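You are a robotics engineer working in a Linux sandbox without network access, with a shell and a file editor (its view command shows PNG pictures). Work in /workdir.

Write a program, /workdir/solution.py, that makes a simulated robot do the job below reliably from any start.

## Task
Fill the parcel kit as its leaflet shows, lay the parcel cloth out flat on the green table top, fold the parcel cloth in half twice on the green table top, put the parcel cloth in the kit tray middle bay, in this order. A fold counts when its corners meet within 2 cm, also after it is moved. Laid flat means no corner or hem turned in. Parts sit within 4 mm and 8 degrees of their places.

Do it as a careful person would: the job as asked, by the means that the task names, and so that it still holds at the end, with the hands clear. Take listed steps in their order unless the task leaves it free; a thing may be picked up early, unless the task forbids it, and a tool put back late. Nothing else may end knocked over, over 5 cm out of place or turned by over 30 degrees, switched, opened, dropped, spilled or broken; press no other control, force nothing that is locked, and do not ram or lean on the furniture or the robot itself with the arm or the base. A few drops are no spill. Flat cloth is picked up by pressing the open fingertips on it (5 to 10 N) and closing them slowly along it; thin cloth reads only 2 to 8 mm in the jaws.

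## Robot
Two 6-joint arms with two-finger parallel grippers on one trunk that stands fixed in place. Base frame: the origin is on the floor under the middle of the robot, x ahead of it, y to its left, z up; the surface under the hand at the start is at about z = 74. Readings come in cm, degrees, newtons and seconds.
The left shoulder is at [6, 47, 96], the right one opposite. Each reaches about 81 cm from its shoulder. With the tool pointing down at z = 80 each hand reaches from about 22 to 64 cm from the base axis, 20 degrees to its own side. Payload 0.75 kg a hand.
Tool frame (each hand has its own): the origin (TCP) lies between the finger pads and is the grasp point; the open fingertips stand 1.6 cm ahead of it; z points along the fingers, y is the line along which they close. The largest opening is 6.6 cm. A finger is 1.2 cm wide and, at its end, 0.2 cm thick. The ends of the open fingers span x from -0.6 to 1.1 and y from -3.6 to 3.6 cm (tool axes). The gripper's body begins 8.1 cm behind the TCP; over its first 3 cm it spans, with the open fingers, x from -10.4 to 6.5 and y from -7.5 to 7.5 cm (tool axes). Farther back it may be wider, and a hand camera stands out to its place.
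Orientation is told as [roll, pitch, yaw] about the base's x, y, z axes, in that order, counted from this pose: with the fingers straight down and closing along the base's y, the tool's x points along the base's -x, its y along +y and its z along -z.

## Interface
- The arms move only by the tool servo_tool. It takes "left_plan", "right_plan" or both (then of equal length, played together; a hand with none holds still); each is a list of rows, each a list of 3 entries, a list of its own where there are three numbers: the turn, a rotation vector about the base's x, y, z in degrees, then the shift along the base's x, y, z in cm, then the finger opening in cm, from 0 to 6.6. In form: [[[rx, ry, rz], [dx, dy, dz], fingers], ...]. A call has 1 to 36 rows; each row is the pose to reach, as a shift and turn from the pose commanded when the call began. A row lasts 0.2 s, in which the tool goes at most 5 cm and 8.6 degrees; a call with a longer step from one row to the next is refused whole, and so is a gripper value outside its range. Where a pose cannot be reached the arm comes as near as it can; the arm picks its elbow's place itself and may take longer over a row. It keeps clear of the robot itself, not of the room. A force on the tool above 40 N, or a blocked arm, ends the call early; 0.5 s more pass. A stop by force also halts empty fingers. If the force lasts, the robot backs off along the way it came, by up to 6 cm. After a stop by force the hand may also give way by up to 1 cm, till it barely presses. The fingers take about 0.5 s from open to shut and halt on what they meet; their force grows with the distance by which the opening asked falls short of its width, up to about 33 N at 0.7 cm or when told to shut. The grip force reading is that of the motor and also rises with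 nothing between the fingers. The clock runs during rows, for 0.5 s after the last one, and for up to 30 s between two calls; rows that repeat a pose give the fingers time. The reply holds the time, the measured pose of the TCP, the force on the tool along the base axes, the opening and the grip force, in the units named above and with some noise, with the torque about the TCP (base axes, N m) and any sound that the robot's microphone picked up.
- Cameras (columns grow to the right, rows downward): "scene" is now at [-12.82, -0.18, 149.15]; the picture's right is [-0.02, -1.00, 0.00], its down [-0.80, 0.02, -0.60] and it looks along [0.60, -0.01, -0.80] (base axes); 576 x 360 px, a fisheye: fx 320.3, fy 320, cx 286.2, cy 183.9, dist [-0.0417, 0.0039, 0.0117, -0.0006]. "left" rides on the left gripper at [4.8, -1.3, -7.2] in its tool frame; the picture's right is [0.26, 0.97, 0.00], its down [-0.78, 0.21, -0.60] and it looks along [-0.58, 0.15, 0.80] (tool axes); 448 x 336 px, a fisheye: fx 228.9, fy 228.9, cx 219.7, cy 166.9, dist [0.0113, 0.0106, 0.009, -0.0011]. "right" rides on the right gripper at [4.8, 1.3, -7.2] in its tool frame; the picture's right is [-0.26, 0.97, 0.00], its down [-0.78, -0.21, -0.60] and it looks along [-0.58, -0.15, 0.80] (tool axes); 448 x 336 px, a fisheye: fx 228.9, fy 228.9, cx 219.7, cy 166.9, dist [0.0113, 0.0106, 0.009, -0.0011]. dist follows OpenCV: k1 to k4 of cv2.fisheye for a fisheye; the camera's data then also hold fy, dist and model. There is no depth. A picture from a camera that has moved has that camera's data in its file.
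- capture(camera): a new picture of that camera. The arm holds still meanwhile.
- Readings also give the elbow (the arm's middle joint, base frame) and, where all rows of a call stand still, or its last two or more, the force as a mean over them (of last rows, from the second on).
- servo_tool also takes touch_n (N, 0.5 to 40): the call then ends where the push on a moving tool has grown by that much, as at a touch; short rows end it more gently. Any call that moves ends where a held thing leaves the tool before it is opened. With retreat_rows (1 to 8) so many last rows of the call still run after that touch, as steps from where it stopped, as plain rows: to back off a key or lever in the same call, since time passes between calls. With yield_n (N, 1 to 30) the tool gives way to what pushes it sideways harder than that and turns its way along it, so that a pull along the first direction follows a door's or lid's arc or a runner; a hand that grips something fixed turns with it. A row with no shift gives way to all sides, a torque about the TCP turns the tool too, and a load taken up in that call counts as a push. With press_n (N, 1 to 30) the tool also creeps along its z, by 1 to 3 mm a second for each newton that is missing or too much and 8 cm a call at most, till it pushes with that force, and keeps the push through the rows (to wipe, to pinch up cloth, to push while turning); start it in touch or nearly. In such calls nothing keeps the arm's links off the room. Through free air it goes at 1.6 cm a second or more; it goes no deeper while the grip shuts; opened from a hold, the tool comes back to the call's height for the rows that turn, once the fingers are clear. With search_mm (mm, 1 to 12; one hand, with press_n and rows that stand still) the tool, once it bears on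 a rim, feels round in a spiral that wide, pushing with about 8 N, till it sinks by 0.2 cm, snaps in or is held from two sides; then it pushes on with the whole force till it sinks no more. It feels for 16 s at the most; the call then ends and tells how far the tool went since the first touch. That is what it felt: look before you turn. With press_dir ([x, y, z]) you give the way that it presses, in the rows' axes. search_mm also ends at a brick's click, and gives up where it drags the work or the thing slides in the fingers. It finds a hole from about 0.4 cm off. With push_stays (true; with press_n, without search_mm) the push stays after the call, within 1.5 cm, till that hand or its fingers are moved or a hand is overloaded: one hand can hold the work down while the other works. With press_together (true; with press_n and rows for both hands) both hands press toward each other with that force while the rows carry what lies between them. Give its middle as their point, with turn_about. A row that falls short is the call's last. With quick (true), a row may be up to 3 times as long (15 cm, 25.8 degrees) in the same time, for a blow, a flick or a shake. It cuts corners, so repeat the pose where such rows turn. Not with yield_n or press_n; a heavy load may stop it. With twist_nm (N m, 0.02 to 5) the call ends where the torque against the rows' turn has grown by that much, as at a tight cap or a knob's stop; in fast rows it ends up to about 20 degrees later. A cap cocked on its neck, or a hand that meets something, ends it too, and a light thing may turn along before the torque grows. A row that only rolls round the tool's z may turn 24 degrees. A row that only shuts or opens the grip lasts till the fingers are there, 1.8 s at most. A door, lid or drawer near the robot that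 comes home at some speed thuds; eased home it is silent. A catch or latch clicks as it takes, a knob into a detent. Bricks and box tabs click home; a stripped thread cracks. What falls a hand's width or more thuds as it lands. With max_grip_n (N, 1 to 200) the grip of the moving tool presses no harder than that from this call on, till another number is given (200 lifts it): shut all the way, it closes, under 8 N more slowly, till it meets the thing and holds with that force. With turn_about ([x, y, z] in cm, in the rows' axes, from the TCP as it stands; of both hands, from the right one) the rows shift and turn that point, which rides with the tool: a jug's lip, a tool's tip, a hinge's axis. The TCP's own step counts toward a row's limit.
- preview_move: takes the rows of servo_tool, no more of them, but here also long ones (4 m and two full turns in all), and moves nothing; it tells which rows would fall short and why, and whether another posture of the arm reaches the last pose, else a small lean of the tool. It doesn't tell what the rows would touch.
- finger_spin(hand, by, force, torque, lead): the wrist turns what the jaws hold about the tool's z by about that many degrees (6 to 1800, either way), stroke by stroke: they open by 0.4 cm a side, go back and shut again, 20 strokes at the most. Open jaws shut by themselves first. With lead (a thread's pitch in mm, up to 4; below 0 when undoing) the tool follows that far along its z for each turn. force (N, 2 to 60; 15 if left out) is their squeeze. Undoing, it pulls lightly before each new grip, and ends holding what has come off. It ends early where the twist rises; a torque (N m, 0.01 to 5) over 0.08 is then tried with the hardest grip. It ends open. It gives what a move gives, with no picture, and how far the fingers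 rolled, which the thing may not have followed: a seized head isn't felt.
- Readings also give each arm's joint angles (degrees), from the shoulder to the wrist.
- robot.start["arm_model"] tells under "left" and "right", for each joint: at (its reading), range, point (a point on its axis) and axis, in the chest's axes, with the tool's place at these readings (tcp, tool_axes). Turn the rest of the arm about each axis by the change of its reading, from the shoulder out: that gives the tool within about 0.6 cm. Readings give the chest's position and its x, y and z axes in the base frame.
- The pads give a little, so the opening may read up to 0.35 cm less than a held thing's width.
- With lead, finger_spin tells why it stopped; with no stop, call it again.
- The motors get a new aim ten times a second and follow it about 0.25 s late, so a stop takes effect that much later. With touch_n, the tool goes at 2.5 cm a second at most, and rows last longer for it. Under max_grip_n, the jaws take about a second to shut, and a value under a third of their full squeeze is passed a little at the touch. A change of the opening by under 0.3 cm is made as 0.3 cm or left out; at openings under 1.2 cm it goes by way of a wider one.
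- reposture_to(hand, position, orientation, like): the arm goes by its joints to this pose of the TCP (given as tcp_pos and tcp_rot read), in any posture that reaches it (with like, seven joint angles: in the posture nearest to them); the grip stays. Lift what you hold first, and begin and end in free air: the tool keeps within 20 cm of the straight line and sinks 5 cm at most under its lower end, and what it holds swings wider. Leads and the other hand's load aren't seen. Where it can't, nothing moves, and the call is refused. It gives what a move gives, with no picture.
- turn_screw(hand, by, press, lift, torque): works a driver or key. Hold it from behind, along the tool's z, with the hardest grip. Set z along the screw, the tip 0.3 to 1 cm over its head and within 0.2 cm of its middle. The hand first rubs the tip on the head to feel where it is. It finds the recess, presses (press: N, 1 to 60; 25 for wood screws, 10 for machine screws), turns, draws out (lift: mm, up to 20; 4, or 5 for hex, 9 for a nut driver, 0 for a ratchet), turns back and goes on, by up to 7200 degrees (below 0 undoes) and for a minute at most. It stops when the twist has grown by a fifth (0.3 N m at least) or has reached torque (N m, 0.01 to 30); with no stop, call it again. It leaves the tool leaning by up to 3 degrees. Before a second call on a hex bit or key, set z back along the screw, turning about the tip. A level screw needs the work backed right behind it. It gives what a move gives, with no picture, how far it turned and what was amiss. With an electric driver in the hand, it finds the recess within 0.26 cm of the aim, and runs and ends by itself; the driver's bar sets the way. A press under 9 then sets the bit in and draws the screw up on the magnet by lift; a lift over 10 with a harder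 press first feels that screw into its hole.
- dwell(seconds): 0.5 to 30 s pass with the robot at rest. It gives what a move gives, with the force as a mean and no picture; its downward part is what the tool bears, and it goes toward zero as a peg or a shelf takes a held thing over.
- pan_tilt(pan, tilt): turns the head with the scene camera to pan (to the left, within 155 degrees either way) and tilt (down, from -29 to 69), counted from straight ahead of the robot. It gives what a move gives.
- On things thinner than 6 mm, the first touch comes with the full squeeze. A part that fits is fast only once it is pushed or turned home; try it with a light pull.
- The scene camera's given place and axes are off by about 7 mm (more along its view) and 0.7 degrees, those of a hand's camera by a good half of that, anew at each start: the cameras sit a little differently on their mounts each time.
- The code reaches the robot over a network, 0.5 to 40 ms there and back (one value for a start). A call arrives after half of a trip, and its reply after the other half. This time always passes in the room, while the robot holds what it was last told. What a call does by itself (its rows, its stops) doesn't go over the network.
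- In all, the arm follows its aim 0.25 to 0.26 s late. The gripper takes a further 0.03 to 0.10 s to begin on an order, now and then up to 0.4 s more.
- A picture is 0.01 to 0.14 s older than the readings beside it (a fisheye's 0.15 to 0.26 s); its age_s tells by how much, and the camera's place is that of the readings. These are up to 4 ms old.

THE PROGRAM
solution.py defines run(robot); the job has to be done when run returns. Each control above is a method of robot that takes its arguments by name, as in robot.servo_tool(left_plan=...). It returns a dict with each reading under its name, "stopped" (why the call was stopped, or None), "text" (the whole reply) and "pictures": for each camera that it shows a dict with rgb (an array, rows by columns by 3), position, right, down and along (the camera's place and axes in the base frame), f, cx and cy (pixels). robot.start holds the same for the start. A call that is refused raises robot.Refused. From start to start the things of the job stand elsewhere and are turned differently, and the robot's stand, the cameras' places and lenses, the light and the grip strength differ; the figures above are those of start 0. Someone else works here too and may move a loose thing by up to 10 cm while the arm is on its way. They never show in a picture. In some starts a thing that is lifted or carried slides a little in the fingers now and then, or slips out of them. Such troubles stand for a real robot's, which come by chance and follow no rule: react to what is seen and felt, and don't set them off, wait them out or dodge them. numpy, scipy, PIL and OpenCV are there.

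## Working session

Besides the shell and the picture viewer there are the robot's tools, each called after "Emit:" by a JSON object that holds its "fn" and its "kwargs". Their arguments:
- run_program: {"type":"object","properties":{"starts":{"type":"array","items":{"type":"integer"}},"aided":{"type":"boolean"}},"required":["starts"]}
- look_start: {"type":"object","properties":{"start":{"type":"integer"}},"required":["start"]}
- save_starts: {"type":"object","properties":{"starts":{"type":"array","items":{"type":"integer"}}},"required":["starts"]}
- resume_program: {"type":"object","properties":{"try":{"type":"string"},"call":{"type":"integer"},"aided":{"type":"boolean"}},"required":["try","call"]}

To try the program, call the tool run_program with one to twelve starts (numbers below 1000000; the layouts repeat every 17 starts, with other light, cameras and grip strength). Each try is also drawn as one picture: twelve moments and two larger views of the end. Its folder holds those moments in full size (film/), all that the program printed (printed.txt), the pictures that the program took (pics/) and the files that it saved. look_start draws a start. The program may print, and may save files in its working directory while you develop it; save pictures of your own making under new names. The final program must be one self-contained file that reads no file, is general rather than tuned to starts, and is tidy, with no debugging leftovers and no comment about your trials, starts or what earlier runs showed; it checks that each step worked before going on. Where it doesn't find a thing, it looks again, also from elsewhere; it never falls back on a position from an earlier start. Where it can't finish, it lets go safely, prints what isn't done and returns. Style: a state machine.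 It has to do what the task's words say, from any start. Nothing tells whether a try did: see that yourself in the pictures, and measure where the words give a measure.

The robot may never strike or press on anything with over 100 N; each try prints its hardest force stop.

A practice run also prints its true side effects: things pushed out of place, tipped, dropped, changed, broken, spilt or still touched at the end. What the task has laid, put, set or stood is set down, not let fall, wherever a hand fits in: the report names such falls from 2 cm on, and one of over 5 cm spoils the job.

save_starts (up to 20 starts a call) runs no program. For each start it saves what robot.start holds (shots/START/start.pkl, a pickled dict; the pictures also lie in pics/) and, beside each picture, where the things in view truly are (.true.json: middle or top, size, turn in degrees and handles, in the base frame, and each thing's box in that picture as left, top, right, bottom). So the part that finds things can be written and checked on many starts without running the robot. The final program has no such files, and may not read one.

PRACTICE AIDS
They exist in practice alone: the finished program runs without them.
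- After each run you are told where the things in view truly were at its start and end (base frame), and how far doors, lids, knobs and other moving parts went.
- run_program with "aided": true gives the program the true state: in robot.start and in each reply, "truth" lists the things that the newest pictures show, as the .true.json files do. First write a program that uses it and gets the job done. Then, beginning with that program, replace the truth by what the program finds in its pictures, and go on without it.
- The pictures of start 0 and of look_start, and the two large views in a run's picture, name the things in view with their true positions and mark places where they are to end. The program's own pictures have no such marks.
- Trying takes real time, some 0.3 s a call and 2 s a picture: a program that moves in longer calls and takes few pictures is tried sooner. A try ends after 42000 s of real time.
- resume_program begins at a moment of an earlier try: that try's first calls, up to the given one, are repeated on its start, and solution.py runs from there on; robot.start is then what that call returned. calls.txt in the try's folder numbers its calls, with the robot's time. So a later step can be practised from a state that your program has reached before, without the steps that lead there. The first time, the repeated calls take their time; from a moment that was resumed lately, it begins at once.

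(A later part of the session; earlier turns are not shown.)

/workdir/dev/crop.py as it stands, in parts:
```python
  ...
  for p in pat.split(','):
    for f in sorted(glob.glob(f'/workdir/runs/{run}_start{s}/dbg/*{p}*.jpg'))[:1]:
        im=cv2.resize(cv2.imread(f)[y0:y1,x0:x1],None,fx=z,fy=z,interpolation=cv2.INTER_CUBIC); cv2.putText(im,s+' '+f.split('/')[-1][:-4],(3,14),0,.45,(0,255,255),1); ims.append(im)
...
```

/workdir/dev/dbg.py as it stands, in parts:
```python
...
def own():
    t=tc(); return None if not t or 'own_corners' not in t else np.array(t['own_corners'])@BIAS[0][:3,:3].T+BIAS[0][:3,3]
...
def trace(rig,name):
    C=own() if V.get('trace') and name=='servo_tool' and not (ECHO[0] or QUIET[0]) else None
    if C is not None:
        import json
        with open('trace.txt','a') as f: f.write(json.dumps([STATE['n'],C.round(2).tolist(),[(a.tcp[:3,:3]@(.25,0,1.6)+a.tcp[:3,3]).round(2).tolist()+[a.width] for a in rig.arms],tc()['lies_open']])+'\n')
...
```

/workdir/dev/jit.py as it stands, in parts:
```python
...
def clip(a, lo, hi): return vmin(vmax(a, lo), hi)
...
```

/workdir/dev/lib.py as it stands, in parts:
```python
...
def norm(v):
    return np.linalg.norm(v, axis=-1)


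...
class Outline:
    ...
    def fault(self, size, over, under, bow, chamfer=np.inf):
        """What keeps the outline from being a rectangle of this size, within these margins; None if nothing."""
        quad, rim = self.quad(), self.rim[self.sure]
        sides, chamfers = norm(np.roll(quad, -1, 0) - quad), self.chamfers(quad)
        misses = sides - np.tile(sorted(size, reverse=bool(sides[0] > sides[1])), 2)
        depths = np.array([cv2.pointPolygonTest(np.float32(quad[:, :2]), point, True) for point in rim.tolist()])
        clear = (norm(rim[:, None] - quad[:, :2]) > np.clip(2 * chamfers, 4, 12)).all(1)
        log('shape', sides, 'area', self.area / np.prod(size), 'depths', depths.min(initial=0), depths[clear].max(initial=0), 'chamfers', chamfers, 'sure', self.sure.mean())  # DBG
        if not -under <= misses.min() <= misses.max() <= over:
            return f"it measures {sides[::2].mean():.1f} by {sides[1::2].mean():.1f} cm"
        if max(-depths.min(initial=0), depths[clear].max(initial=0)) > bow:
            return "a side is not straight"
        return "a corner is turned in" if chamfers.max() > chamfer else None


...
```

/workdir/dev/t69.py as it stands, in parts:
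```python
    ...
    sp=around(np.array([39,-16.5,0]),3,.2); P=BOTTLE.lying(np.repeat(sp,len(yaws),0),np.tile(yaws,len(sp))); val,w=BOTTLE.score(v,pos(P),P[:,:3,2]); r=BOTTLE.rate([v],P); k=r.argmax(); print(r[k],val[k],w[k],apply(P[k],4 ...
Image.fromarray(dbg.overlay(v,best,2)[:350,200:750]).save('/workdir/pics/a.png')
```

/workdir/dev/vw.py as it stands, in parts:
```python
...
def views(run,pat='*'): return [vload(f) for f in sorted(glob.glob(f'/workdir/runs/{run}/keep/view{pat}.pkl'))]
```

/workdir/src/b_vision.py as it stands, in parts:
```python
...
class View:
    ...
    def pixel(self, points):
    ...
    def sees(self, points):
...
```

```bash
cd /workdir/runs; for s in 111 112 114 119 120 115 117; do echo "== $s"; grep -E "XP verdict 0|\] shape" 026_start$s/log.txt | tail -n +5 | cut -c1-200 | sed -E 's/\(draw out.*//; s/it measures//; s/depths//' | head -18 | grep -v "a 0\.[0-8]" | tail -8; done; cat ../dev/vw.py | head -30
```

```text
== 111
[406 810] shape [28.29 41.27 29.06 41.07] area 0.98  -0.74 0.40 chamfers [-0.2   0.09  1.17  0.11] sure 1.00
[406 810] XP verdict 0 None | worst 1.6 ((0.50 0.50) (1.00 1.20) (0.20 0.70) (-0.30 -0.20)) z (0.30 0.10 0.10 0.10) open 0.96 
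[429 866] shape [29.39 41.57 28.82 40.37] area 0.98  -0.64 0.89 chamfers [ 1.39  0.59  1.6  -0.47] sure 1.00
[429 866] XP verdict 0 a corner is turned in | worst 2.4 ((0.40 0.50) (1.70 1.70) (-0.50 -0.10) (0.80 2.30)) z (0.10 0.10 0.10 0.10) open 0.96 
[442 891] shape [27.41 40.8  28.48 39.84] area 0.94  -1.02 0.45 chamfers [ 0.64 -0.11  1.03 -0.15] sure 1.00
[442 891] XP verdict 0 None | worst 2.8 ((0.60 2.80) (1.00 1.80) (-0.10 0.40) (0.90 1.40)) z (0.10 0.10 0.10 0.10) open 0.92 
[455 917] shape [29.62 41.27 28.97 41.23] area 1.00  -0.39 0.41 chamfers [1.37 0.36 0.69 0.22] sure 1.00
[455 917] XP verdict 0 None | worst 2.7 ((-0.10 0.10) (1.60 1.80) (-0.60 -0.60) (1.10 2.40)) z (0.10 0.10 0.10 0.10) open 0.98 
== 112
[438 846] shape [29.34 40.94 28.96 41.09] area 1.00  -1.38 0.33 chamfers [0.24 0.33 1.44 0.33] sure 1.00
[438 846] XP verdict 0 a side is not straight | worst 2.1 ((-0.10 0.50) (0.70 2.00) (-0.10 -0.20) (0.00 0.70)) z (0.30 0.10 0.10 0.30) open 0.98 
[454 876] shape [29.3  40.95 29.33 41.38] area 1.00  -0.74 0.40 chamfers [0.06 0.19 1.18 0.4 ] sure 1.00
[454 876] XP verdict 0 None | worst 1.6 ((0.20 0.20) (0.80 1.40) (-0.10 0.20) (-0.30 -0.00)) z (0.20 0.10 0.10 0.10) open 0.99 
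[467 899] shape [28.91 40.01 28.47 41.13] area 0.97  -0.97 0.40 chamfers [ 0.3   0.57  0.6  -0.01] sure 0.99
[467 899] XP verdict 0 None | worst 2.9 ((-0.40 -0.10) (1.80 2.30) (-0.30 -0.50) (0.10 0.50)) z (0.30 0.10 0.10 0.10) open 0.96 
[483 929] shape [28.67 40.97 28.8  40.75] area 0.98  -1.10 0.51 chamfers [-0.09  0.25  1.04 -0.11] sure 1.00
[483 929] XP verdict 0 None | worst 1.4 ((0.30 0.50) (0.90 1.00) (0.10 0.40) (-0.30 0.00)) z (0.20 0.10 0.10 0.10) open 0.97 
== 114
[401 801] XP verdict 0  28.1 by 39.8 cm | worst 3.2 ((-0.00 -0.40) (1.70 2.70) (-0.80 0.20) (0.90 2.00)) z (0.20 0.10 0.10 0.10) open 0.91 
[415 828] shape [29.03 40.61 29.24 40.83] area 0.98  -0.34 0.38 chamfers [-0.07  0.25  1.36  0.09] sure 1.00
[415 828] XP verdict 0 a corner is turned in | worst 2.3 ((0.30 0.40) (0.80 2.20) (0.00 0.40) (-0.30 -0.10)) z (0.30 0.10 0.10 0.10) open 0.97 
[428 854] shape [28.83 40.83 28.5  40.06] area 0.96  -0.87 0.55 chamfers [-0.6   0.34  0.45  0.09] sure 1.00
[428 854] XP verdict 0 None | worst 0.9 ((-0.20 0.00) (0.40 0.60) (-0.40 -0.20) (0.30 0.90)) z (0.20 0.10 0.10 0.10) open 0.95 
[447 896] shape [15.75 41.62 15.69 42.46] area 1.09  -0.17 0.31 chamfers [0.93 0.49 0.34 0.54] sure 1.00
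[486 983] shape [16.56 20.8  15.74 22.22] area 1.14  -0.24 0.27 chamfers [1.16 0.9  0.15 0.85] sure 1.00
[507 1019] shape [20.46 15.5  22.63 16.17] area 1.12  -0.37 0.33 chamfers [0.77 0.01 0.44 1.21] sure 1.00
== 119
[425 830] shape [28.59 41.34 29.54 40.75] area 0.99  -1.31 0.73 chamfers [-1.19  0.5   1.92 -0.05] sure 0.99
[425 830] XP verdict 0 a side is not straight | worst 2.4 ((0.10 0.20) (0.60 0.60) (-0.50 2.30) (0.50 0.80)) z (0.70 0.10 0.10 0.10) open 0.96 
[456 903] shape [29.6  41.13 26.54 41.6 ] area 0.94  -0.15 2.33 chamfers [0.78 0.69 1.6  0.61] sure 0.90
[456 903] XP verdict 0  28.1 by 41.4 cm | worst 4.7 ((0.50 0.30) (3.40 3.20) (0.10 0.60) (-0.40 -0.40)) z (0.50 0.10 0.10 0.10) open 0.93 
[474 940] shape [28.89 40.52 28.66 40.3 ] area 0.97  -1.77 0.58 chamfers [-0.1  -0.48  1.8   0.13] sure 1.00
[474 940] XP verdict 0 a side is not straight | worst 2.2 ((0.90 1.10) (0.30 2.20) (-0.20 1.70) (0.10 0.40)) z (0.50 0.10 0.10 0.10) open 0.94 
[490 967] shape [29.77 43.02 29.37 42.97] area 1.02  -0.32 1.77 chamfers [0.96 0.95 1.87 0.56] sure 1.00
[490 967] XP verdict 0  29.6 by 43.0 cm | worst 2.3 ((-0.00 0.10) (0.40 2.20) (-0.20 -0.00) (-0.20 0.20)) z (0.50 0.10 0.10 0.10) open 0.97 
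== 120
[381 749] XP verdict 0  28.7 by 39.5 cm | worst 4.8 ((0.80 0.70) (2.40 2.20) (-1.60 4.50) (1.60 2.90)) z (0.20 0.10 0.10 0.10) open 0.90 
[394 776] shape [28.49 41.   29.52 39.79] area 0.97  -1.23 0.98 chamfers [-1.18  0.54  1.51  0.25] sure 1.00
[394 776] XP verdict 0  29.0 by 40.4 cm | worst 2.7 ((-0.30 0.10) (2.10 1.80) (-0.10 -0.40) (0.20 0.50)) z (0.30 0.10 0.10 0.10) open 0.96 
[407 800] shape [28.58 41.08 28.98 40.8 ] area 0.98  -0.63 0.34 chamfers [-0.25  0.13  1.11  0.02] sure 1.00
[407 800] XP verdict 0 None | worst 1.4 ((0.20 0.30) (1.10 0.90) (0.00 0.30) (-0.20 -0.10)) z (0.50 0.10 0.10 0.10) open 0.97 
[425 840] shape [15.63 41.41 15.57 42.12] area 1.07  -0.21 0.39 chamfers [0.46 0.03 0.44 0.79] sure 1.00
[464 928] shape [15.99 19.01 16.01 22.22] area 1.08  -1.23 0.42 chamfers [ 1.45 -0.04 -0.28  1.99] sure 1.00
[485 964] shape [19.6  16.1  22.42 15.6 ] area 1.08  -1.04 0.34 chamfers [ 0.36 -0.61  1.79  1.19] sure 1.00
== 115
[326 646] XP verdict 0  27.0 by 37.3 cm | worst 8.4 ((5.00 3.00) (6.60 5.20) (-0.30 3.10) (1.20 5.20)) z (0.30 0.10 0.10 0.90) open 0.74 
[339 673] XP verdict 0  27.7 by 37.5 cm | worst 8.9 ((5.90 6.60) (3.40 1.80) (1.50 5.40) (-1.00 3.00)) z (0.20 0.10 0.10 0.60) open 0.78 
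[352 698] XP verdict 0  27.2 by 39.0 cm | worst 8.1 ((5.70 5.80) (2.30 3.50) (-1.10 0.30) (1.20 3.20)) z (0.20 0.10 0.10 0.60) open 0.83 
[365 724] XP verdict 0  28.6 by 39.2 cm | worst 8.0 ((5.00 6.30) (3.00 1.30) (1.00 4.10) (-0.90 3.50)) z (0.40 0.20 0.10 0.60) open 0.85 
[378 750] XP verdict 0  26.4 by 38.0 cm | worst 9.1 ((6.20 6.70) (1.90 1.90) (-0.70 -0.80) (1.20 2.70)) z (0.10 0.10 0.20 0.60) open 0.79 
[403 809] shape [29.11 40.16 29.01 41.75] area 0.98  -0.13 1.05 chamfers [0.42 0.45 0.5  0.94] sure 1.00
[403 809] XP verdict 0 None | worst 1.1 ((0.20 0.30) (0.60 0.90) (0.40 0.30) (0.10 -0.10)) z (0.60 0.10 0.70 0.60) open 0.95 
[421 843] shape [14.85 41.54 14.92 41.67] area 1.01  -0.25 0.59 chamfers [0.82 0.11 0.2  0.88] sure 1.00
== 117
[387 767] shape [29.37 38.49 28.68 40.73] area 0.92  -0.96 0.88 chamfers [ 6.44 -0.41 -0.3   0.1 ] sure 1.00
[387 767] XP verdict 0  29.0 by 39.6 cm | worst 9.3 ((0.50 1.10) (-0.30 0.60) (0.80 1.70) (6.20 6.90)) z (0.40 0.10 0.10 0.20) open 0.90 
[400 789] XP verdict 0  28.4 by 39.6 cm | worst 11.5 ((-0.10 -1.10) (0.70 2.20) (-0.80 1.00) (7.80 8.50)) z (0.10 0.10 0.10 0.20) open 0.85 
[424 837] shape [29.5  40.74 28.97 41.46] area 0.99  -0.33 1.06 chamfers [0.67 0.43 0.76 0.22] sure 1.00
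[424 837] XP verdict 0 None | worst 1.2 ((-0.10 -0.20) (1.10 0.40) (-0.00 -0.10) (0.10 -0.10)) z (0.40 0.20 0.70 0.10) open 0.98 
[442 881] shape [15.81 41.65 15.16 42.55] area 1.07  -0.13 0.36 chamfers [0.63 0.54 0.53 1.3 ] sure 1.00
[498 990] shape [15.97 21.25 16.26 23.88] area 1.15  -0.53 0.81 chamfers [ 0.7   1.35 -0.13  2.85] sure 1.00
[518 1029] shape [21.91 16.89 23.46 14.52] area 1.15  -0.62 1.49 chamfers [0.31 0.47 2.1  0.61] sure 1.00
# load kept views
import sys,pickle,glob; sys.path.insert(0,'/workdir/dev')
import dbg; dbg.QUIET[0]=True
import lib; from lib import *
from PIL import Image
def vload(f):
    d=pickle.load(open(f,'rb')); v=View.__new__(View); v.rgb,v.lens,v.frame,v.hidden,v.reference=[d[k] for k in ('rgb','lens','frame','hidden','reference')]; v.floor=0; v.maps=None; v.arm=None; v.d=d; v.n=int(f.split('view')[-1][:4]); v.name=f.split('/')[-1][9:-4]
    t=next((t for t in d['truth'] if t['name']=='parcel cloth'),None); v.t=t; v.own=apply(d['bias'],np.array(t['own_corners'])) if t and 'own_corners' in t else None
    return v
def views(run,pat='*'): return [vload(f) for f in sorted(glob.glob(f'/workdir/runs/{run}/keep/view{pat}.pkl'))]
```

```bash
cd /workdir/dev; cat > t70.py <<'E'
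# close-ups of one true corner in the left camera's looks: t70.py RUN corner "start:n,n ..." 
from vw import *
run,k=sys.argv[1],int(sys.argv[2]); tiles=[]
for item in sys.argv[3].split():
    s,ns=item.split(':'); V=views(f'{run}_start{s}')
    for n in map(int,ns.split(',')):
        vs=[v for v in V if n-7<=v.n<=n and v.own is not None]; c=vs[-1].own[k]
        v=min((v for v in vs if v.sees(c[None])[0]),key=lambda v:norm(v.eye-c))
        g=np.linspace(6,-6,200); P=np.stack(np.meshgrid(g+c[0],g+c[1],[74.15],indexing='ij'),-1)[:,:,0]; u=v.pixel(P).astype(np.float32)
        im=cv2.remap(v.rgb,u[...,0],u[...,1],cv2.INTER_CUBIC); im=np.uint8(np.clip((im-60.)*1.4,0,255)); cv2.circle(im,(100,100),2,(255,0,0),-1); cv2.putText(im,f'{s} {n} z{c[2]-74:.1f}',(2,14),0,.5,(255,255,0),1); tiles.append(im)
tiles+=[0*tiles[0]]*(-len(tiles)%6)
Image.fromarray(np.vstack([np.hstack(tiles[i:i+6]) for i in range(0,len(tiles),6)])).save('/workdir/pics/a.png')
E
python3 t70.py 026 1 "120:355,368,381,394,407 114:388,401,415,428 112:373,386,399,415,438,454,467,483 116:332,345,358,371 122:359,372,385"
```

```text
(no output)
```

View /workdir/pics/a.png

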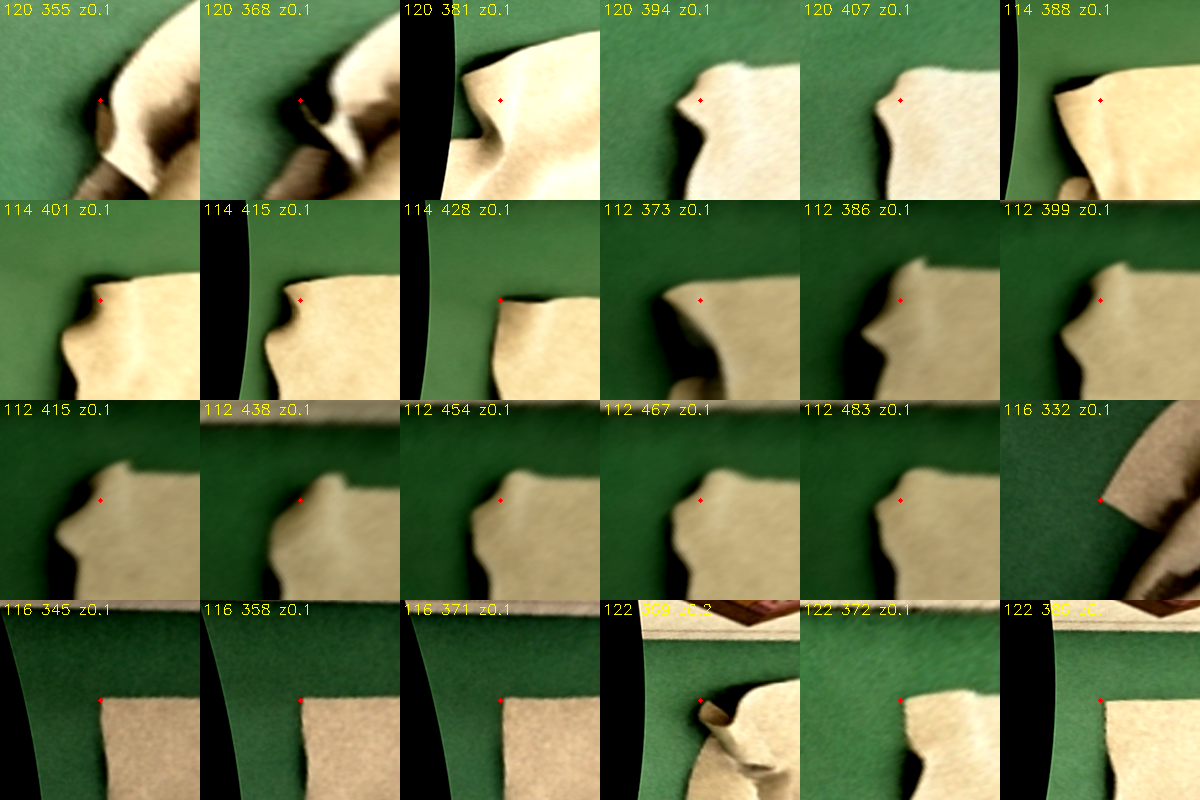

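```bash
cd /workdir/dev; cat > t71.py <<'E'
# motion of the true corners and fingertips through the pulls
import sys,json,numpy as np,re
np.set_printoptions(suppress=True,linewidth=200,precision=1)
for item in sys.argv[2].split():
    s,a,b=item.split(':'); print('==',s); last=None
    for l in open(f'/workdir/runs/{sys.argv[1]}_start{s}/trace.txt'):
        n,C,P,o=json.loads(l); C=np.array(C); P=np.array(P)
        if int(a)<=n<=int(b) and (last is None or np.abs(C-last).max()>.25 ):
            print(n,*['c%d %s'%(k,C[k,:2]) for k in range(4)],'L',P[0,:3]-(0,0,74),'R',P[1,:3]-(0,0,74),'d01 %.1f d12 %.1f'%(np.linalg.norm(C[0]-C[1]),np.linalg.norm(C[2]-C[1]))); last=C
E
python3 t71.py 026 "114:375:428 120:368:407 122:346:385"
```

```text
== 114
376 c0 [25.4 28.4] c1 [40.  19.7] c2 [ 54.2 -11.6] c3 [ 25.  -10.6] L [40.5 17.6  5.2] R [27.  -8.9  5.1] d01 16.9 d12 34.4
381 c0 [25.3 28.3] c1 [43.5 22.8] c2 [ 54.4 -11.1] c3 [ 24.7 -11.4] L [44.4 20.8  0.4] R [26.5 -9.6  0.3] d01 19.0 d12 35.6
382 c0 [25.3 28.2] c1 [48.  25.6] c2 [54.  -9.2] c3 [ 24.5 -12. ] L [48.5 24.4  0.4] R [ 26.2 -10.1   0.3] d01 22.8 d12 35.3
383 c0 [23.7 28.4] c1 [51.7 28.2] c2 [54.  -6.4] c3 [ 24.9 -10.9] L [52.4 27.5  0.4] R [ 25.6 -10.3   0.3] d01 28.0 d12 34.7
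384 c0 [24.2 29.2] c1 [51.9 28.4] c2 [55.3 -5.4] c3 [26.1 -8.6] L [52.5 27.5  7.2] R [ 25.5 -10.5   7. ] d01 27.6 d12 34.0
394 c0 [24.1 29.5] c1 [51.9 28.1] c2 [54.5 -7.4] c3 [25.5 -8.7] L [26.2 28.1  0.3] R [53.7 -5.3  0.5] d01 27.9 d12 35.6
395 c0 [23.7 30.3] c1 [51.3 27.3] c2 [53.9 -9.6] c3 [24.6 -9.1] L [25.7 28.6  0.3] R [53.3 -7.5  0.5] d01 27.8 d12 37.0
396 c0 [23.6 30.9] c1 [51.4 26.8] c2 [ 53.2 -11.8] c3 [24.2 -9.1] L [25.3 29.1  0.3] R [52.5 -9.7  0.4] d01 28.2 d12 38.6
397 c0 [24.1 30.4] c1 [51.5 26.6] c2 [ 53.1 -11.7] c3 [24.1 -9.2] L [25.3 29.2  7. ] R [52.5 -9.8  7. ] d01 27.7 d12 38.3
405 c0 [24.1 30.4] c1 [51.7 27. ] c2 [ 53.1 -11.7] c3 [24.1 -9.2] L [51.  25.5  0.4] R [26.1 -7.4  0.4] d01 27.9 d12 38.7
408 c0 [24.1 30.4] c1 [51.7 27.7] c2 [ 53.2 -11.2] c3 [ 23.8 -10.2] L [51.4 26.4  0.3] R [25.7 -8.4  0.3] d01 27.8 d12 38.9
409 c0 [23.6 30.4] c1 [52.  28.8] c2 [ 53.4 -10.2] c3 [ 23.7 -11.2] L [51.7 27.6  0.4] R [25.6 -9.4  0.3] d01 28.5 d12 39.0
410 c0 [23.7 30.8] c1 [52.4 30. ] c2 [53.9 -8.8] c3 [ 24.2 -10.9] L [52.1 28.8  0.4] R [ 25.4 -10.3   0.3] d01 28.7 d12 38.9
411 c0 [24.1 31.1] c1 [52.3 30.1] c2 [54.2 -8.4] c3 [24.8 -9.8] L [52.  28.8  6.8] R [ 25.3 -10.5   7.1] d01 28.2 d12 38.6
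421 c0 [24.2 30.9] c1 [52.4 29.5] c2 [53.6 -9.4] c3 [24.5 -9.8] L [25.7 29.3  0.3] R [53.  -7.2  0.5] d01 28.2 d12 38.9
422 c0 [23.9 30.9] c1 [52.5 28.7] c2 [ 53.3 -10.7] c3 [24.  -9.8] L [25.4 29.3  0.3] R [52.6 -8.4  0.4] d01 28.8 d12 39.4
423 c0 [23.9 30.9] c1 [53.4 28.7] c2 [ 53.2 -11.9] c3 [23.7 -9.8] L [25.3 29.2  0.3] R [52.6 -9.7  0.4] d01 29.6 d12 40.6
424 c0 [24.4 30.4] c1 [53.4 28.9] c2 [ 53.  -11.9] c3 [23.7 -9.9] L [25.4 29.3  7.1] R [52.5 -9.8  6.9] d01 29.0 d12 40.8
== 120
369 c0 [26.9 27.2] c1 [44.  21.2] c2 [ 55.2 -12.2] c3 [ 25.7 -12. ] L [44.9 18.2  5. ] R [ 27.6 -10.3   5.2] d01 18.2 d12 35.2
374 c0 [26.9 27.2] c1 [46.2 22.9] c2 [ 55.3 -11.3] c3 [ 25.5 -12.1] L [47.6 21.2  0.3] R [ 27.4 -10.6   0.1] d01 19.8 d12 35.3
375 c0 [24.3 26.5] c1 [48.4 26.1] c2 [54.9 -8.9] c3 [ 25.1 -12.1] L [50.3 24.3  0.3] R [ 26.9 -10.5   0.1] d01 24.1 d12 35.5
376 c0 [25.8 30.8] c1 [51.5 30. ] c2 [57.3 -4. ] c3 [28.1 -6.7] L [53.2 27.7  0.3] R [ 26.1 -10.6   0.1] d01 25.7 d12 34.4
377 c0 [25.8 30.8] c1 [51.8 30.3] c2 [57.3 -4. ] c3 [28.1 -6.7] L [53.2 27.7  7. ] R [ 26.1 -10.6   7.1] d01 26.0 d12 34.7
387 c0 [25.3 30.8] c1 [52.1 30.2] c2 [56.1 -6.6] c3 [26.9 -7.1] L [27.4 29.4  0.3] R [54.9 -4.3  0.5] d01 26.8 d12 37.0
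388 c0 [24.6 30.9] c1 [52.6 29.6] c2 [55.4 -9.4] c3 [26.  -9.1] L [26.5 29.3  0.3] R [54.3 -7.1  0.5] d01 28.0 d12 39.1
389 c0 [25.4 30.4] c1 [53. 28.] c2 [ 54.2 -12.1] c3 [ 25.1 -10.2] L [25.8 29.2  0.3] R [53.3 -9.8  0.4] d01 27.6 d12 40.1
400 c0 [25.6 30.3] c1 [52.8 28.5] c2 [ 54.1 -11.7] c3 [ 24.6 -10.8] L [53.2 26.9  0.3] R [26.8 -9.   0.2] d01 27.2 d12 40.2
401 c0 [24.5 30.1] c1 [52.5 29.3] c2 [ 54.  -11.1] c3 [ 24.2 -11.5] L [53.1 27.7  0.3] R [26.4 -9.7  0.2] d01 28.0 d12 40.4
402 c0 [23.9 29.5] c1 [52.3 29.9] c2 [ 53.9 -10.4] c3 [ 24.1 -12.1] L [52.8 28.4  0.3] R [ 26.2 -10.3   0.2] d01 28.4 d12 40.3
403 c0 [24.2 29.8] c1 [52.1 29.8] c2 [ 54.  -10.2] c3 [ 24.6 -11.2] L [52.7 28.4  6.6] R [ 26.1 -10.3   7.1] d01 27.9 d12 40.0
== 122
347 c0 [21.1 29.9] c1 [42.2 20.8] c2 [ 50.6 -12.3] c3 [ 21.9 -10.2] L [40.6 18.9  5.2] R [23.5 -8.   5.3] d01 23.0 d12 34.1
350 c0 [21.2 29.9] c1 [42.  20.9] c2 [ 50.6 -12.3] c3 [ 21.9 -10.2] L [40.8 18.5  0.7] R [23.5 -8.1  0.4] d01 22.7 d12 34.3
352 c0 [21.2 30.1] c1 [44.9 23.8] c2 [ 51.  -11.8] c3 [ 21.8 -10.8] L [43.5 21.5  0.4] R [23.3 -8.6  0.2] d01 24.6 d12 36.1
353 c0 [21.4 29.4] c1 [48.4 26.4] c2 [50.9 -9.9] c3 [ 21.2 -12.2] L [46.7 24.8  0.5] R [ 22.7 -10.1   0.2] d01 27.1 d12 36.4
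354 c0 [24.  29.5] c1 [51.1 28.8] c2 [50.8 -7.3] c3 [ 21.6 -11.8] L [49.3 27.3  0.5] R [ 22.4 -10.7   0.2] d01 27.1 d12 36.1
355 c0 [25.  32.2] c1 [50.9 29.8] c2 [52.  -6.6] c3 [22.8 -8.2] L [49.1 27.3  7. ] R [ 22.6 -10.5   7.2] d01 26.0 d12 36.4
365 c0 [23.5 31.9] c1 [52.  31.6] c2 [51.  -8.4] c3 [22.4 -8.2] L [25.4 29.9  0.2] R [50.4 -6.   0.3] d01 28.5 d12 40.0
366 c0 [21.6 31.7] c1 [51.1 31.4] c2 [ 50.6 -10.2] c3 [21.6 -8.7] L [23.5 29.8  0.3] R [50.  -7.8  0.3] d01 29.5 d12 41.6
367 c0 [20.3 31.4] c1 [49.4 29.3] c2 [ 50.1 -11.8] c3 [21.1 -9.3] L [21.9 29.7  0.3] R [49.5 -9.6  0.3] d01 29.2 d12 41.1
368 c0 [20.9 30.8] c1 [49.4 29.4] c2 [ 50.  -11.6] c3 [20.9 -9.7] L [21.9 29.7  7.1] R [49.5 -9.6  6.9] d01 28.5 d12 41.0
378 c0 [20.9 30.9] c1 [49.5 29.5] c2 [ 50.  -11.5] c3 [ 20.8 -10.7] L [48.6 27.5  0.3] R [22.4 -9.2  0.2] d01 28.6 d12 41.0
379 c0 [20.4 30.2] c1 [50.1 30.1] c2 [ 50.  -11.6] c3 [ 20.8 -11.3] L [49.2 28.2  0.4] R [22.4 -9.8  0.2] d01 29.7 d12 41.7
380 c0 [20.5 29.6] c1 [50.4 30.6] c2 [ 50.2 -11.2] c3 [ 20.6 -12.2] L [49.5 28.7  0.4] R [ 22.2 -10.7   0.2] d01 29.9 d12 41.8
381 c0 [20.6 29.8] c1 [50.3 30.5] c2 [ 50.4 -11.2] c3 [ 20.9 -11.8] L [49.5 28.6  6.9] R [ 22.1 -10.7   7.1] d01 29.7 d12 41.7
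```

```bash
cd /workdir; cd dev; cat t64.py | head -20; python3 t71.py 026 "121:357:366 122:386:395 115:404:413 116:372:381" | cut -c1-170; grep -E "pressed|stroked" ../runs/026_start{121,122,115,116}/log.txt | grep -E "\[(36[0-3]|39[0-2]|40[7-9]|410|37[5-8]) " | cut -c18-220
```

```text
# first fold: stages
import sys,numpy as np,json,re
from t60 import rows
np.set_printoptions(suppress=True,linewidth=220,precision=1,floatmode='fixed',sign=' ')
for s in sys.argv[2].split():
    d=f'/workdir/runs/{sys.argv[1]}_start{s}/'; R=rows(sys.argv[1],s); T={json.loads(l)[0]:json.loads(l) for l in open(d+'trace.txt')}
    G={}
    for r in R: G.setdefault(r[0],r)
    if 'f-released' not in G: continue
    n=G['f-taken'][1]; m=max(k for k in T if k<n and T[k][2][0][3]>4); C=np.array(T[m][1]); C1=np.array(T[min(k for k in T if k>m)][1])
    for side,(i,j) in enumerate(((0,1),(3,2))):
        P=T[m][2][side]; o=lambda name:(G[name][2][j]-G[name][2][i])[[0,2]]
        print(s if not side else '   ','LR'[side],'pad-mid %5.2f'%(P[0]-(C[i,0]+C[j,0])/2),'moved',(C1-C)[[i,j],0],'z0',C[[i,j],2]-74,'| hang',o('f-hanging'),'z %.1f'%G['f-hanging'][2][i,2],'grazed',o('f-grazed'),'landed',o('f-landed'),'released',o('f-released'))
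== 121
357 c0 [20.6 29.6] c1 [50.  30.7] c2 [ 50.1 -10.8] c3 [ 20.7 -11.6] L [35.4 27.1  5. ] R [35.5 -8.9  4.9] d01 29.4 d12 41.5
363 c0 [24.3 30.5] c1 [48.  30.6] c2 [ 48.4 -11. ] c3 [ 22.2 -11. ] L [35.2 27.1  0.3] R [35.4 -8.8  0.1] d01 23.7 d12 41.6
365 c0 [19.6 35. ] c1 [21.2 34.9] c2 [21.1 -6.7] c3 [20.8 -6.4] L [20.6 31.6 17.5] R [20.6 -4.6 17.7] d01 2.6 d12 41.6
== 122
386 c0 [20.6 29.8] c1 [50.3 30.5] c2 [ 50.4 -11.2] c3 [ 20.9 -11.8] L [35.5 26.9  5.2] R [35.8 -8.9  4.9] d01 29.7 d12 41.7
392 c0 [25.  30.2] c1 [48.6 30.3] c2 [ 48.9 -11.4] c3 [ 22.7 -11. ] L [35.6 26.6  0.3] R [36.  -8.8  0.1] d01 23.6 d12 41.7
394 c0 [19.2 35.1] c1 [20.7 34.5] c2 [20.5 -6.8] c3 [20.1 -6.2] L [20.5 31.3 17.6] R [20.4 -4.4 17.6] d01 2.6 d12 41.3
== 115
404 c0 [19.6 30.2] c1 [47.9 29.6] c2 [ 48.2 -10.4] c3 [ 19.5 -10.8] L [33.8 27.3  5.1] R [33.4 -8.4  4.9] d01 28.3 d12 40.0
410 c0 [20.8 30.4] c1 [46.3 30.3] c2 [ 46.7 -11. ] c3 [ 20.8 -10.9] L [33.8 27.2  0.1] R [33.8 -8.2  0.2] d01 25.5 d12 41.3
412 c0 [19.9 34.3] c1 [21.4 34.3] c2 [21.4 -6.8] c3 [20.2 -6.8] L [20.4 31.4 17.6] R [20.5 -4.2 17.6] d01 1.5 d12 41.1
== 116
372 c0 [23.2 29.7] c1 [52.7 30.4] c2 [ 52.8 -11. ] c3 [ 23.3 -11.6] L [38.3 27.1  5. ] R [38.2 -8.7  5.1] d01 29.5 d12 41.4
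378 c0 [27.3 30.5] c1 [51.3 30.3] c2 [ 51.1 -11.3] c3 [ 24.8 -11. ] L [38.5 27.1  0.2] R [38.1 -8.9  0. ] d01 24.0 d12 41.6
380 c0 [18.8 35. ] c1 [24.4 34.1] c2 [21.2 -6.7] c3 [19.9 -6.3] L [20.7 31.5 17.8] R [20.4 -4.5 17.5] d01 5.9 d12 40.9
121/log.txt:[362 720] pressed (([ 0.18 -0.07  0.23] [ 1.  -0.4 15.4] 0.44 -4.24) ([ 0.07 -0.03  0.16] [-2.9 -4.5 12.2] -0.14 -0.10))
121/log.txt:[363 731] stroked (([ 0.02 -0.14  0.22] [-0.8  1.5 16. ] 0.24) ([-0.1  -0.03  0.14] [-1.6 -4.1 14. ] 0.24))
121/log.txt:[407 821] stroked (([-0.   -0.23  0.08] [ 3.7 -9.4 -0.3] 6.60))
122/log.txt:[377 744] pressed (([0.24 0.1  0.26] [-0.1  1.2  9. ] -11.19 4.61) ([0.03 0.23 0.11] [ 0.2 -0.3  8.7] 23.08 3.24))
122/log.txt:[391 765] pressed (([ 0.27 -0.11  0.23] [ 0.5  0.4 16.4] 0.61 -4.45) ([0.   0.06 0.11] [ 2.3  1.9 12.6] -0.02 0.15))
122/log.txt:[392 773] stroked (([ 0.15 -0.35  0.21] [-0.9  1.5 18.9] 0.22) ([ 0.14 -0.04  0.11] [-1.2 -0.7 11.5] 0.39))
115/log.txt:[409 818] pressed (([-0.01  0.05  0.06] [0.5 0.2 9.5] 0.13 -4.12) ([0.13 0.02 0.18] [ 0.6  1.8 13. ] -0.22 -0.29))
115/log.txt:[410 822] stroked (([-0.02  0.02  0.06] [-2.1  1.2 10. ] 0.21) ([0.17 0.03 0.18] [ 0.5 -1.5 11.4] 0.21))
116/log.txt:[363 685] pressed (([0.17 0.02 0.21] [-0.6  0.7 10. ] -0.07 -0.07) ([-0.01  0.07  0.06] [-0.7 -1.7  8. ] 11.73 2.15))
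116/log.txt:[377 705] pressed (([ 0.03 -0.06  0.13] [-3.   1.5 14.1] 0.07 -4.06) ([-0.1  -0.06  0.04] [-4.  -3.5  9.3] 0.12 0.03))
116/log.txt:[378 714] stroked (([0.21 0.02 0.13] [-1.7  0.  14.3] 0.23) ([-0.1  -0.04  0.02] [ 1.5  1.7 12. ] 0.34))
```

```bash
cd /workdir; grep -n "def pressing" -B2 -A22 src/a_base.py; grep -n "def commands" -A22 src/a_base.py; grep -n "def learn" -A18 src/a_base.py; grep -n "def lowest_tip" -A8 src/a_base.py; grep -n "^PAD\|^OPEN\|^TABLE\|^LONG\|^SHORT\|LONG, SHORT" src/*.py | head; grep -n "def tool" -A6 src/a_base.py
```

```text
257-        return np.stack([0 * torques[0]] + torques, -1)
258-
259:    def pressing(self, q, force):
260-        """The joint angles to aim at so that the tool, held up at q, presses straight down."""
261-        levers = np.degrees(self.fk(q + 0.01 * np.eye(6))[:, 2, 3] - self.fk(q)[2, 3])
262-        return q - force * levers * self.trail[1]
263-
264-    def commands(self, path):
265-        """The poses to command for a path, leading each joint by what it trails."""
266-        moves = np.diff(np.vstack([self.joints, path]), axis=0)
267-        leads = np.sign(moves) * (np.abs(moves) > 0.012)
268-        for k in range(1, len(path)):
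269-            if not moves[k].any():
270-                leads[k] = leads[k - 1]
271-        if np.abs(moves).sum(0).max() < 1:
272-            leads *= np.where(leads * self.leads < 0, 0.65, 1)
273-        self.leads = leads[-1]
274-        share = np.exp(-np.abs(moves).sum(0).max() / 40)
275-        kept = np.r_[np.ones(18), [share] * 6]
276-        self.trail[2] *= share
277-        self.doubt = self.doubt * np.outer(kept, kept) + (1 - share ** 2) * np.diag(
278-            np.r_[np.zeros(6), 0.15 * self.trail[0], np.zeros(6), [0.11] * 6] ** 2)
279-        band, sag, rest = self.trail
280-        return self.fk(path - self.offsets + leads * band - sag * self.weight(path) - rest)
281-
264:    def commands(self, path):
265-        """The poses to command for a path, leading each joint by what it trails."""
266-        moves = np.diff(np.vstack([self.joints, path]), axis=0)
267-        leads = np.sign(moves) * (np.abs(moves) > 0.012)
268-        for k in range(1, len(path)):
269-            if not moves[k].any():
270-                leads[k] = leads[k - 1]
271-        if np.abs(moves).sum(0).max() < 1:
272-            leads *= np.where(leads * self.leads < 0, 0.65, 1)
273-        self.leads = leads[-1]
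274-        share = np.exp(-np.abs(moves).sum(0).max() / 40)
275-        kept = np.r_[np.ones(18), [share] * 6]
276-        self.trail[2] *= share
277-        self.doubt = self.doubt * np.outer(kept, kept) + (1 - share ** 2) * np.diag(
278-            np.r_[np.zeros(6), 0.15 * self.trail[0], np.zeros(6), [0.11] * 6] ** 2)
279-        band, sag, rest = self.trail
280-        return self.fk(path - self.offsets + leads * band - sag * self.weight(path) - rest)
281-
282-    def learn(self, moved):
283-        """Updates the supposed command and the trailing from where a free move came to rest."""
284-        q = self.ik(self.command)[0]
285-        slopes = [(self.ik(nudged(self.command, 0.01 * e))[0] - q) / 0.01 for e in np.eye(6)]
286-        factors = np.array([-np.sign(self.leads), self.weight(self.joints), np.ones(6)])
282:    def learn(self, moved):
283-        """Updates the supposed command and the trailing from where a free move came to rest."""
284-        q = self.ik(self.command)[0]
285-        slopes = [(self.ik(nudged(self.command, 0.01 * e))[0] - q) / 0.01 for e in np.eye(6)]
286-        factors = np.array([-np.sign(self.leads), self.weight(self.joints), np.ones(6)])
287-        H = np.hstack([np.array(slopes).T] + [np.diag(f) for f in factors])
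288-        noise = np.diag(np.where((self.leads * moved > 0.03) & (np.abs(self.leads) == 1), 0.05, 1.5 * self.trail[0]) ** 2)
289-        miss = self.q - q - (factors * self.trail).sum(0)
290-        spread = H @ self.doubt @ H.T + noise
291-        log('learn', self.name, miss, 'band', self.trail[0], 'sag', self.trail[1], 'F', self.force) if VERBOSE else 0  # DBG
292-        if miss @ inv(spread) @ miss > 60:
293-            log('learn: outlier', self.name, miss)  # DBG
294-            self.command = self.fk(q + miss)
295-            self.distrust()
296-            return
297-        gain = self.doubt @ H.T @ inv(spread)
298-        self.command = nudged(self.command, gain[:6] @ miss)
299-        self.trail += (gain[6:] @ miss).reshape(3, 6)
300-        self.trail[0] = np.clip(self.trail[0], 0.02, 1.0)
135:def lowest_tip(poses, opening=0.0):
136-    return apply(poses, mesh((-0.6, 1.1), (-opening / 2, opening / 2), [TIP]))[..., 2].min(-1)
137-
138-
139-def backed(poses, distance):
140-    return poses @ pose(-distance * Z)
141-
142-
143-class Arm:
src/a_base.py:16:TABLE = 74.0
src/a_base.py:19:OPEN = 6.6
src/a_base.py:21:PAD = np.array([0.25, 0.0, TIP])
src/e_outline.py:3:LONG, SHORT = 41.5, 29.1
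src/h_cloth.py:9:    SIZES = ((SHORT, LONG), (LONG, SHORT / 2), (LONG / 2, SHORT / 2))
src/h_cloth.py:172:                                  * (np.array((LONG, SHORT)) * 0.518 - (back, inset))) @ axes)
100:def tool(yaw, pitch=0.0, roll=0.0):
101-    """Tool orientation; a positive pitch raises the hand camera's side."""
102-    return turn(2, yaw) @ turn(1, pitch) @ turn(0, roll) @ DOWN
103-
104-
105-def swing(a, b):
106-    """The shortest rotation that takes direction a to direction b."""
```

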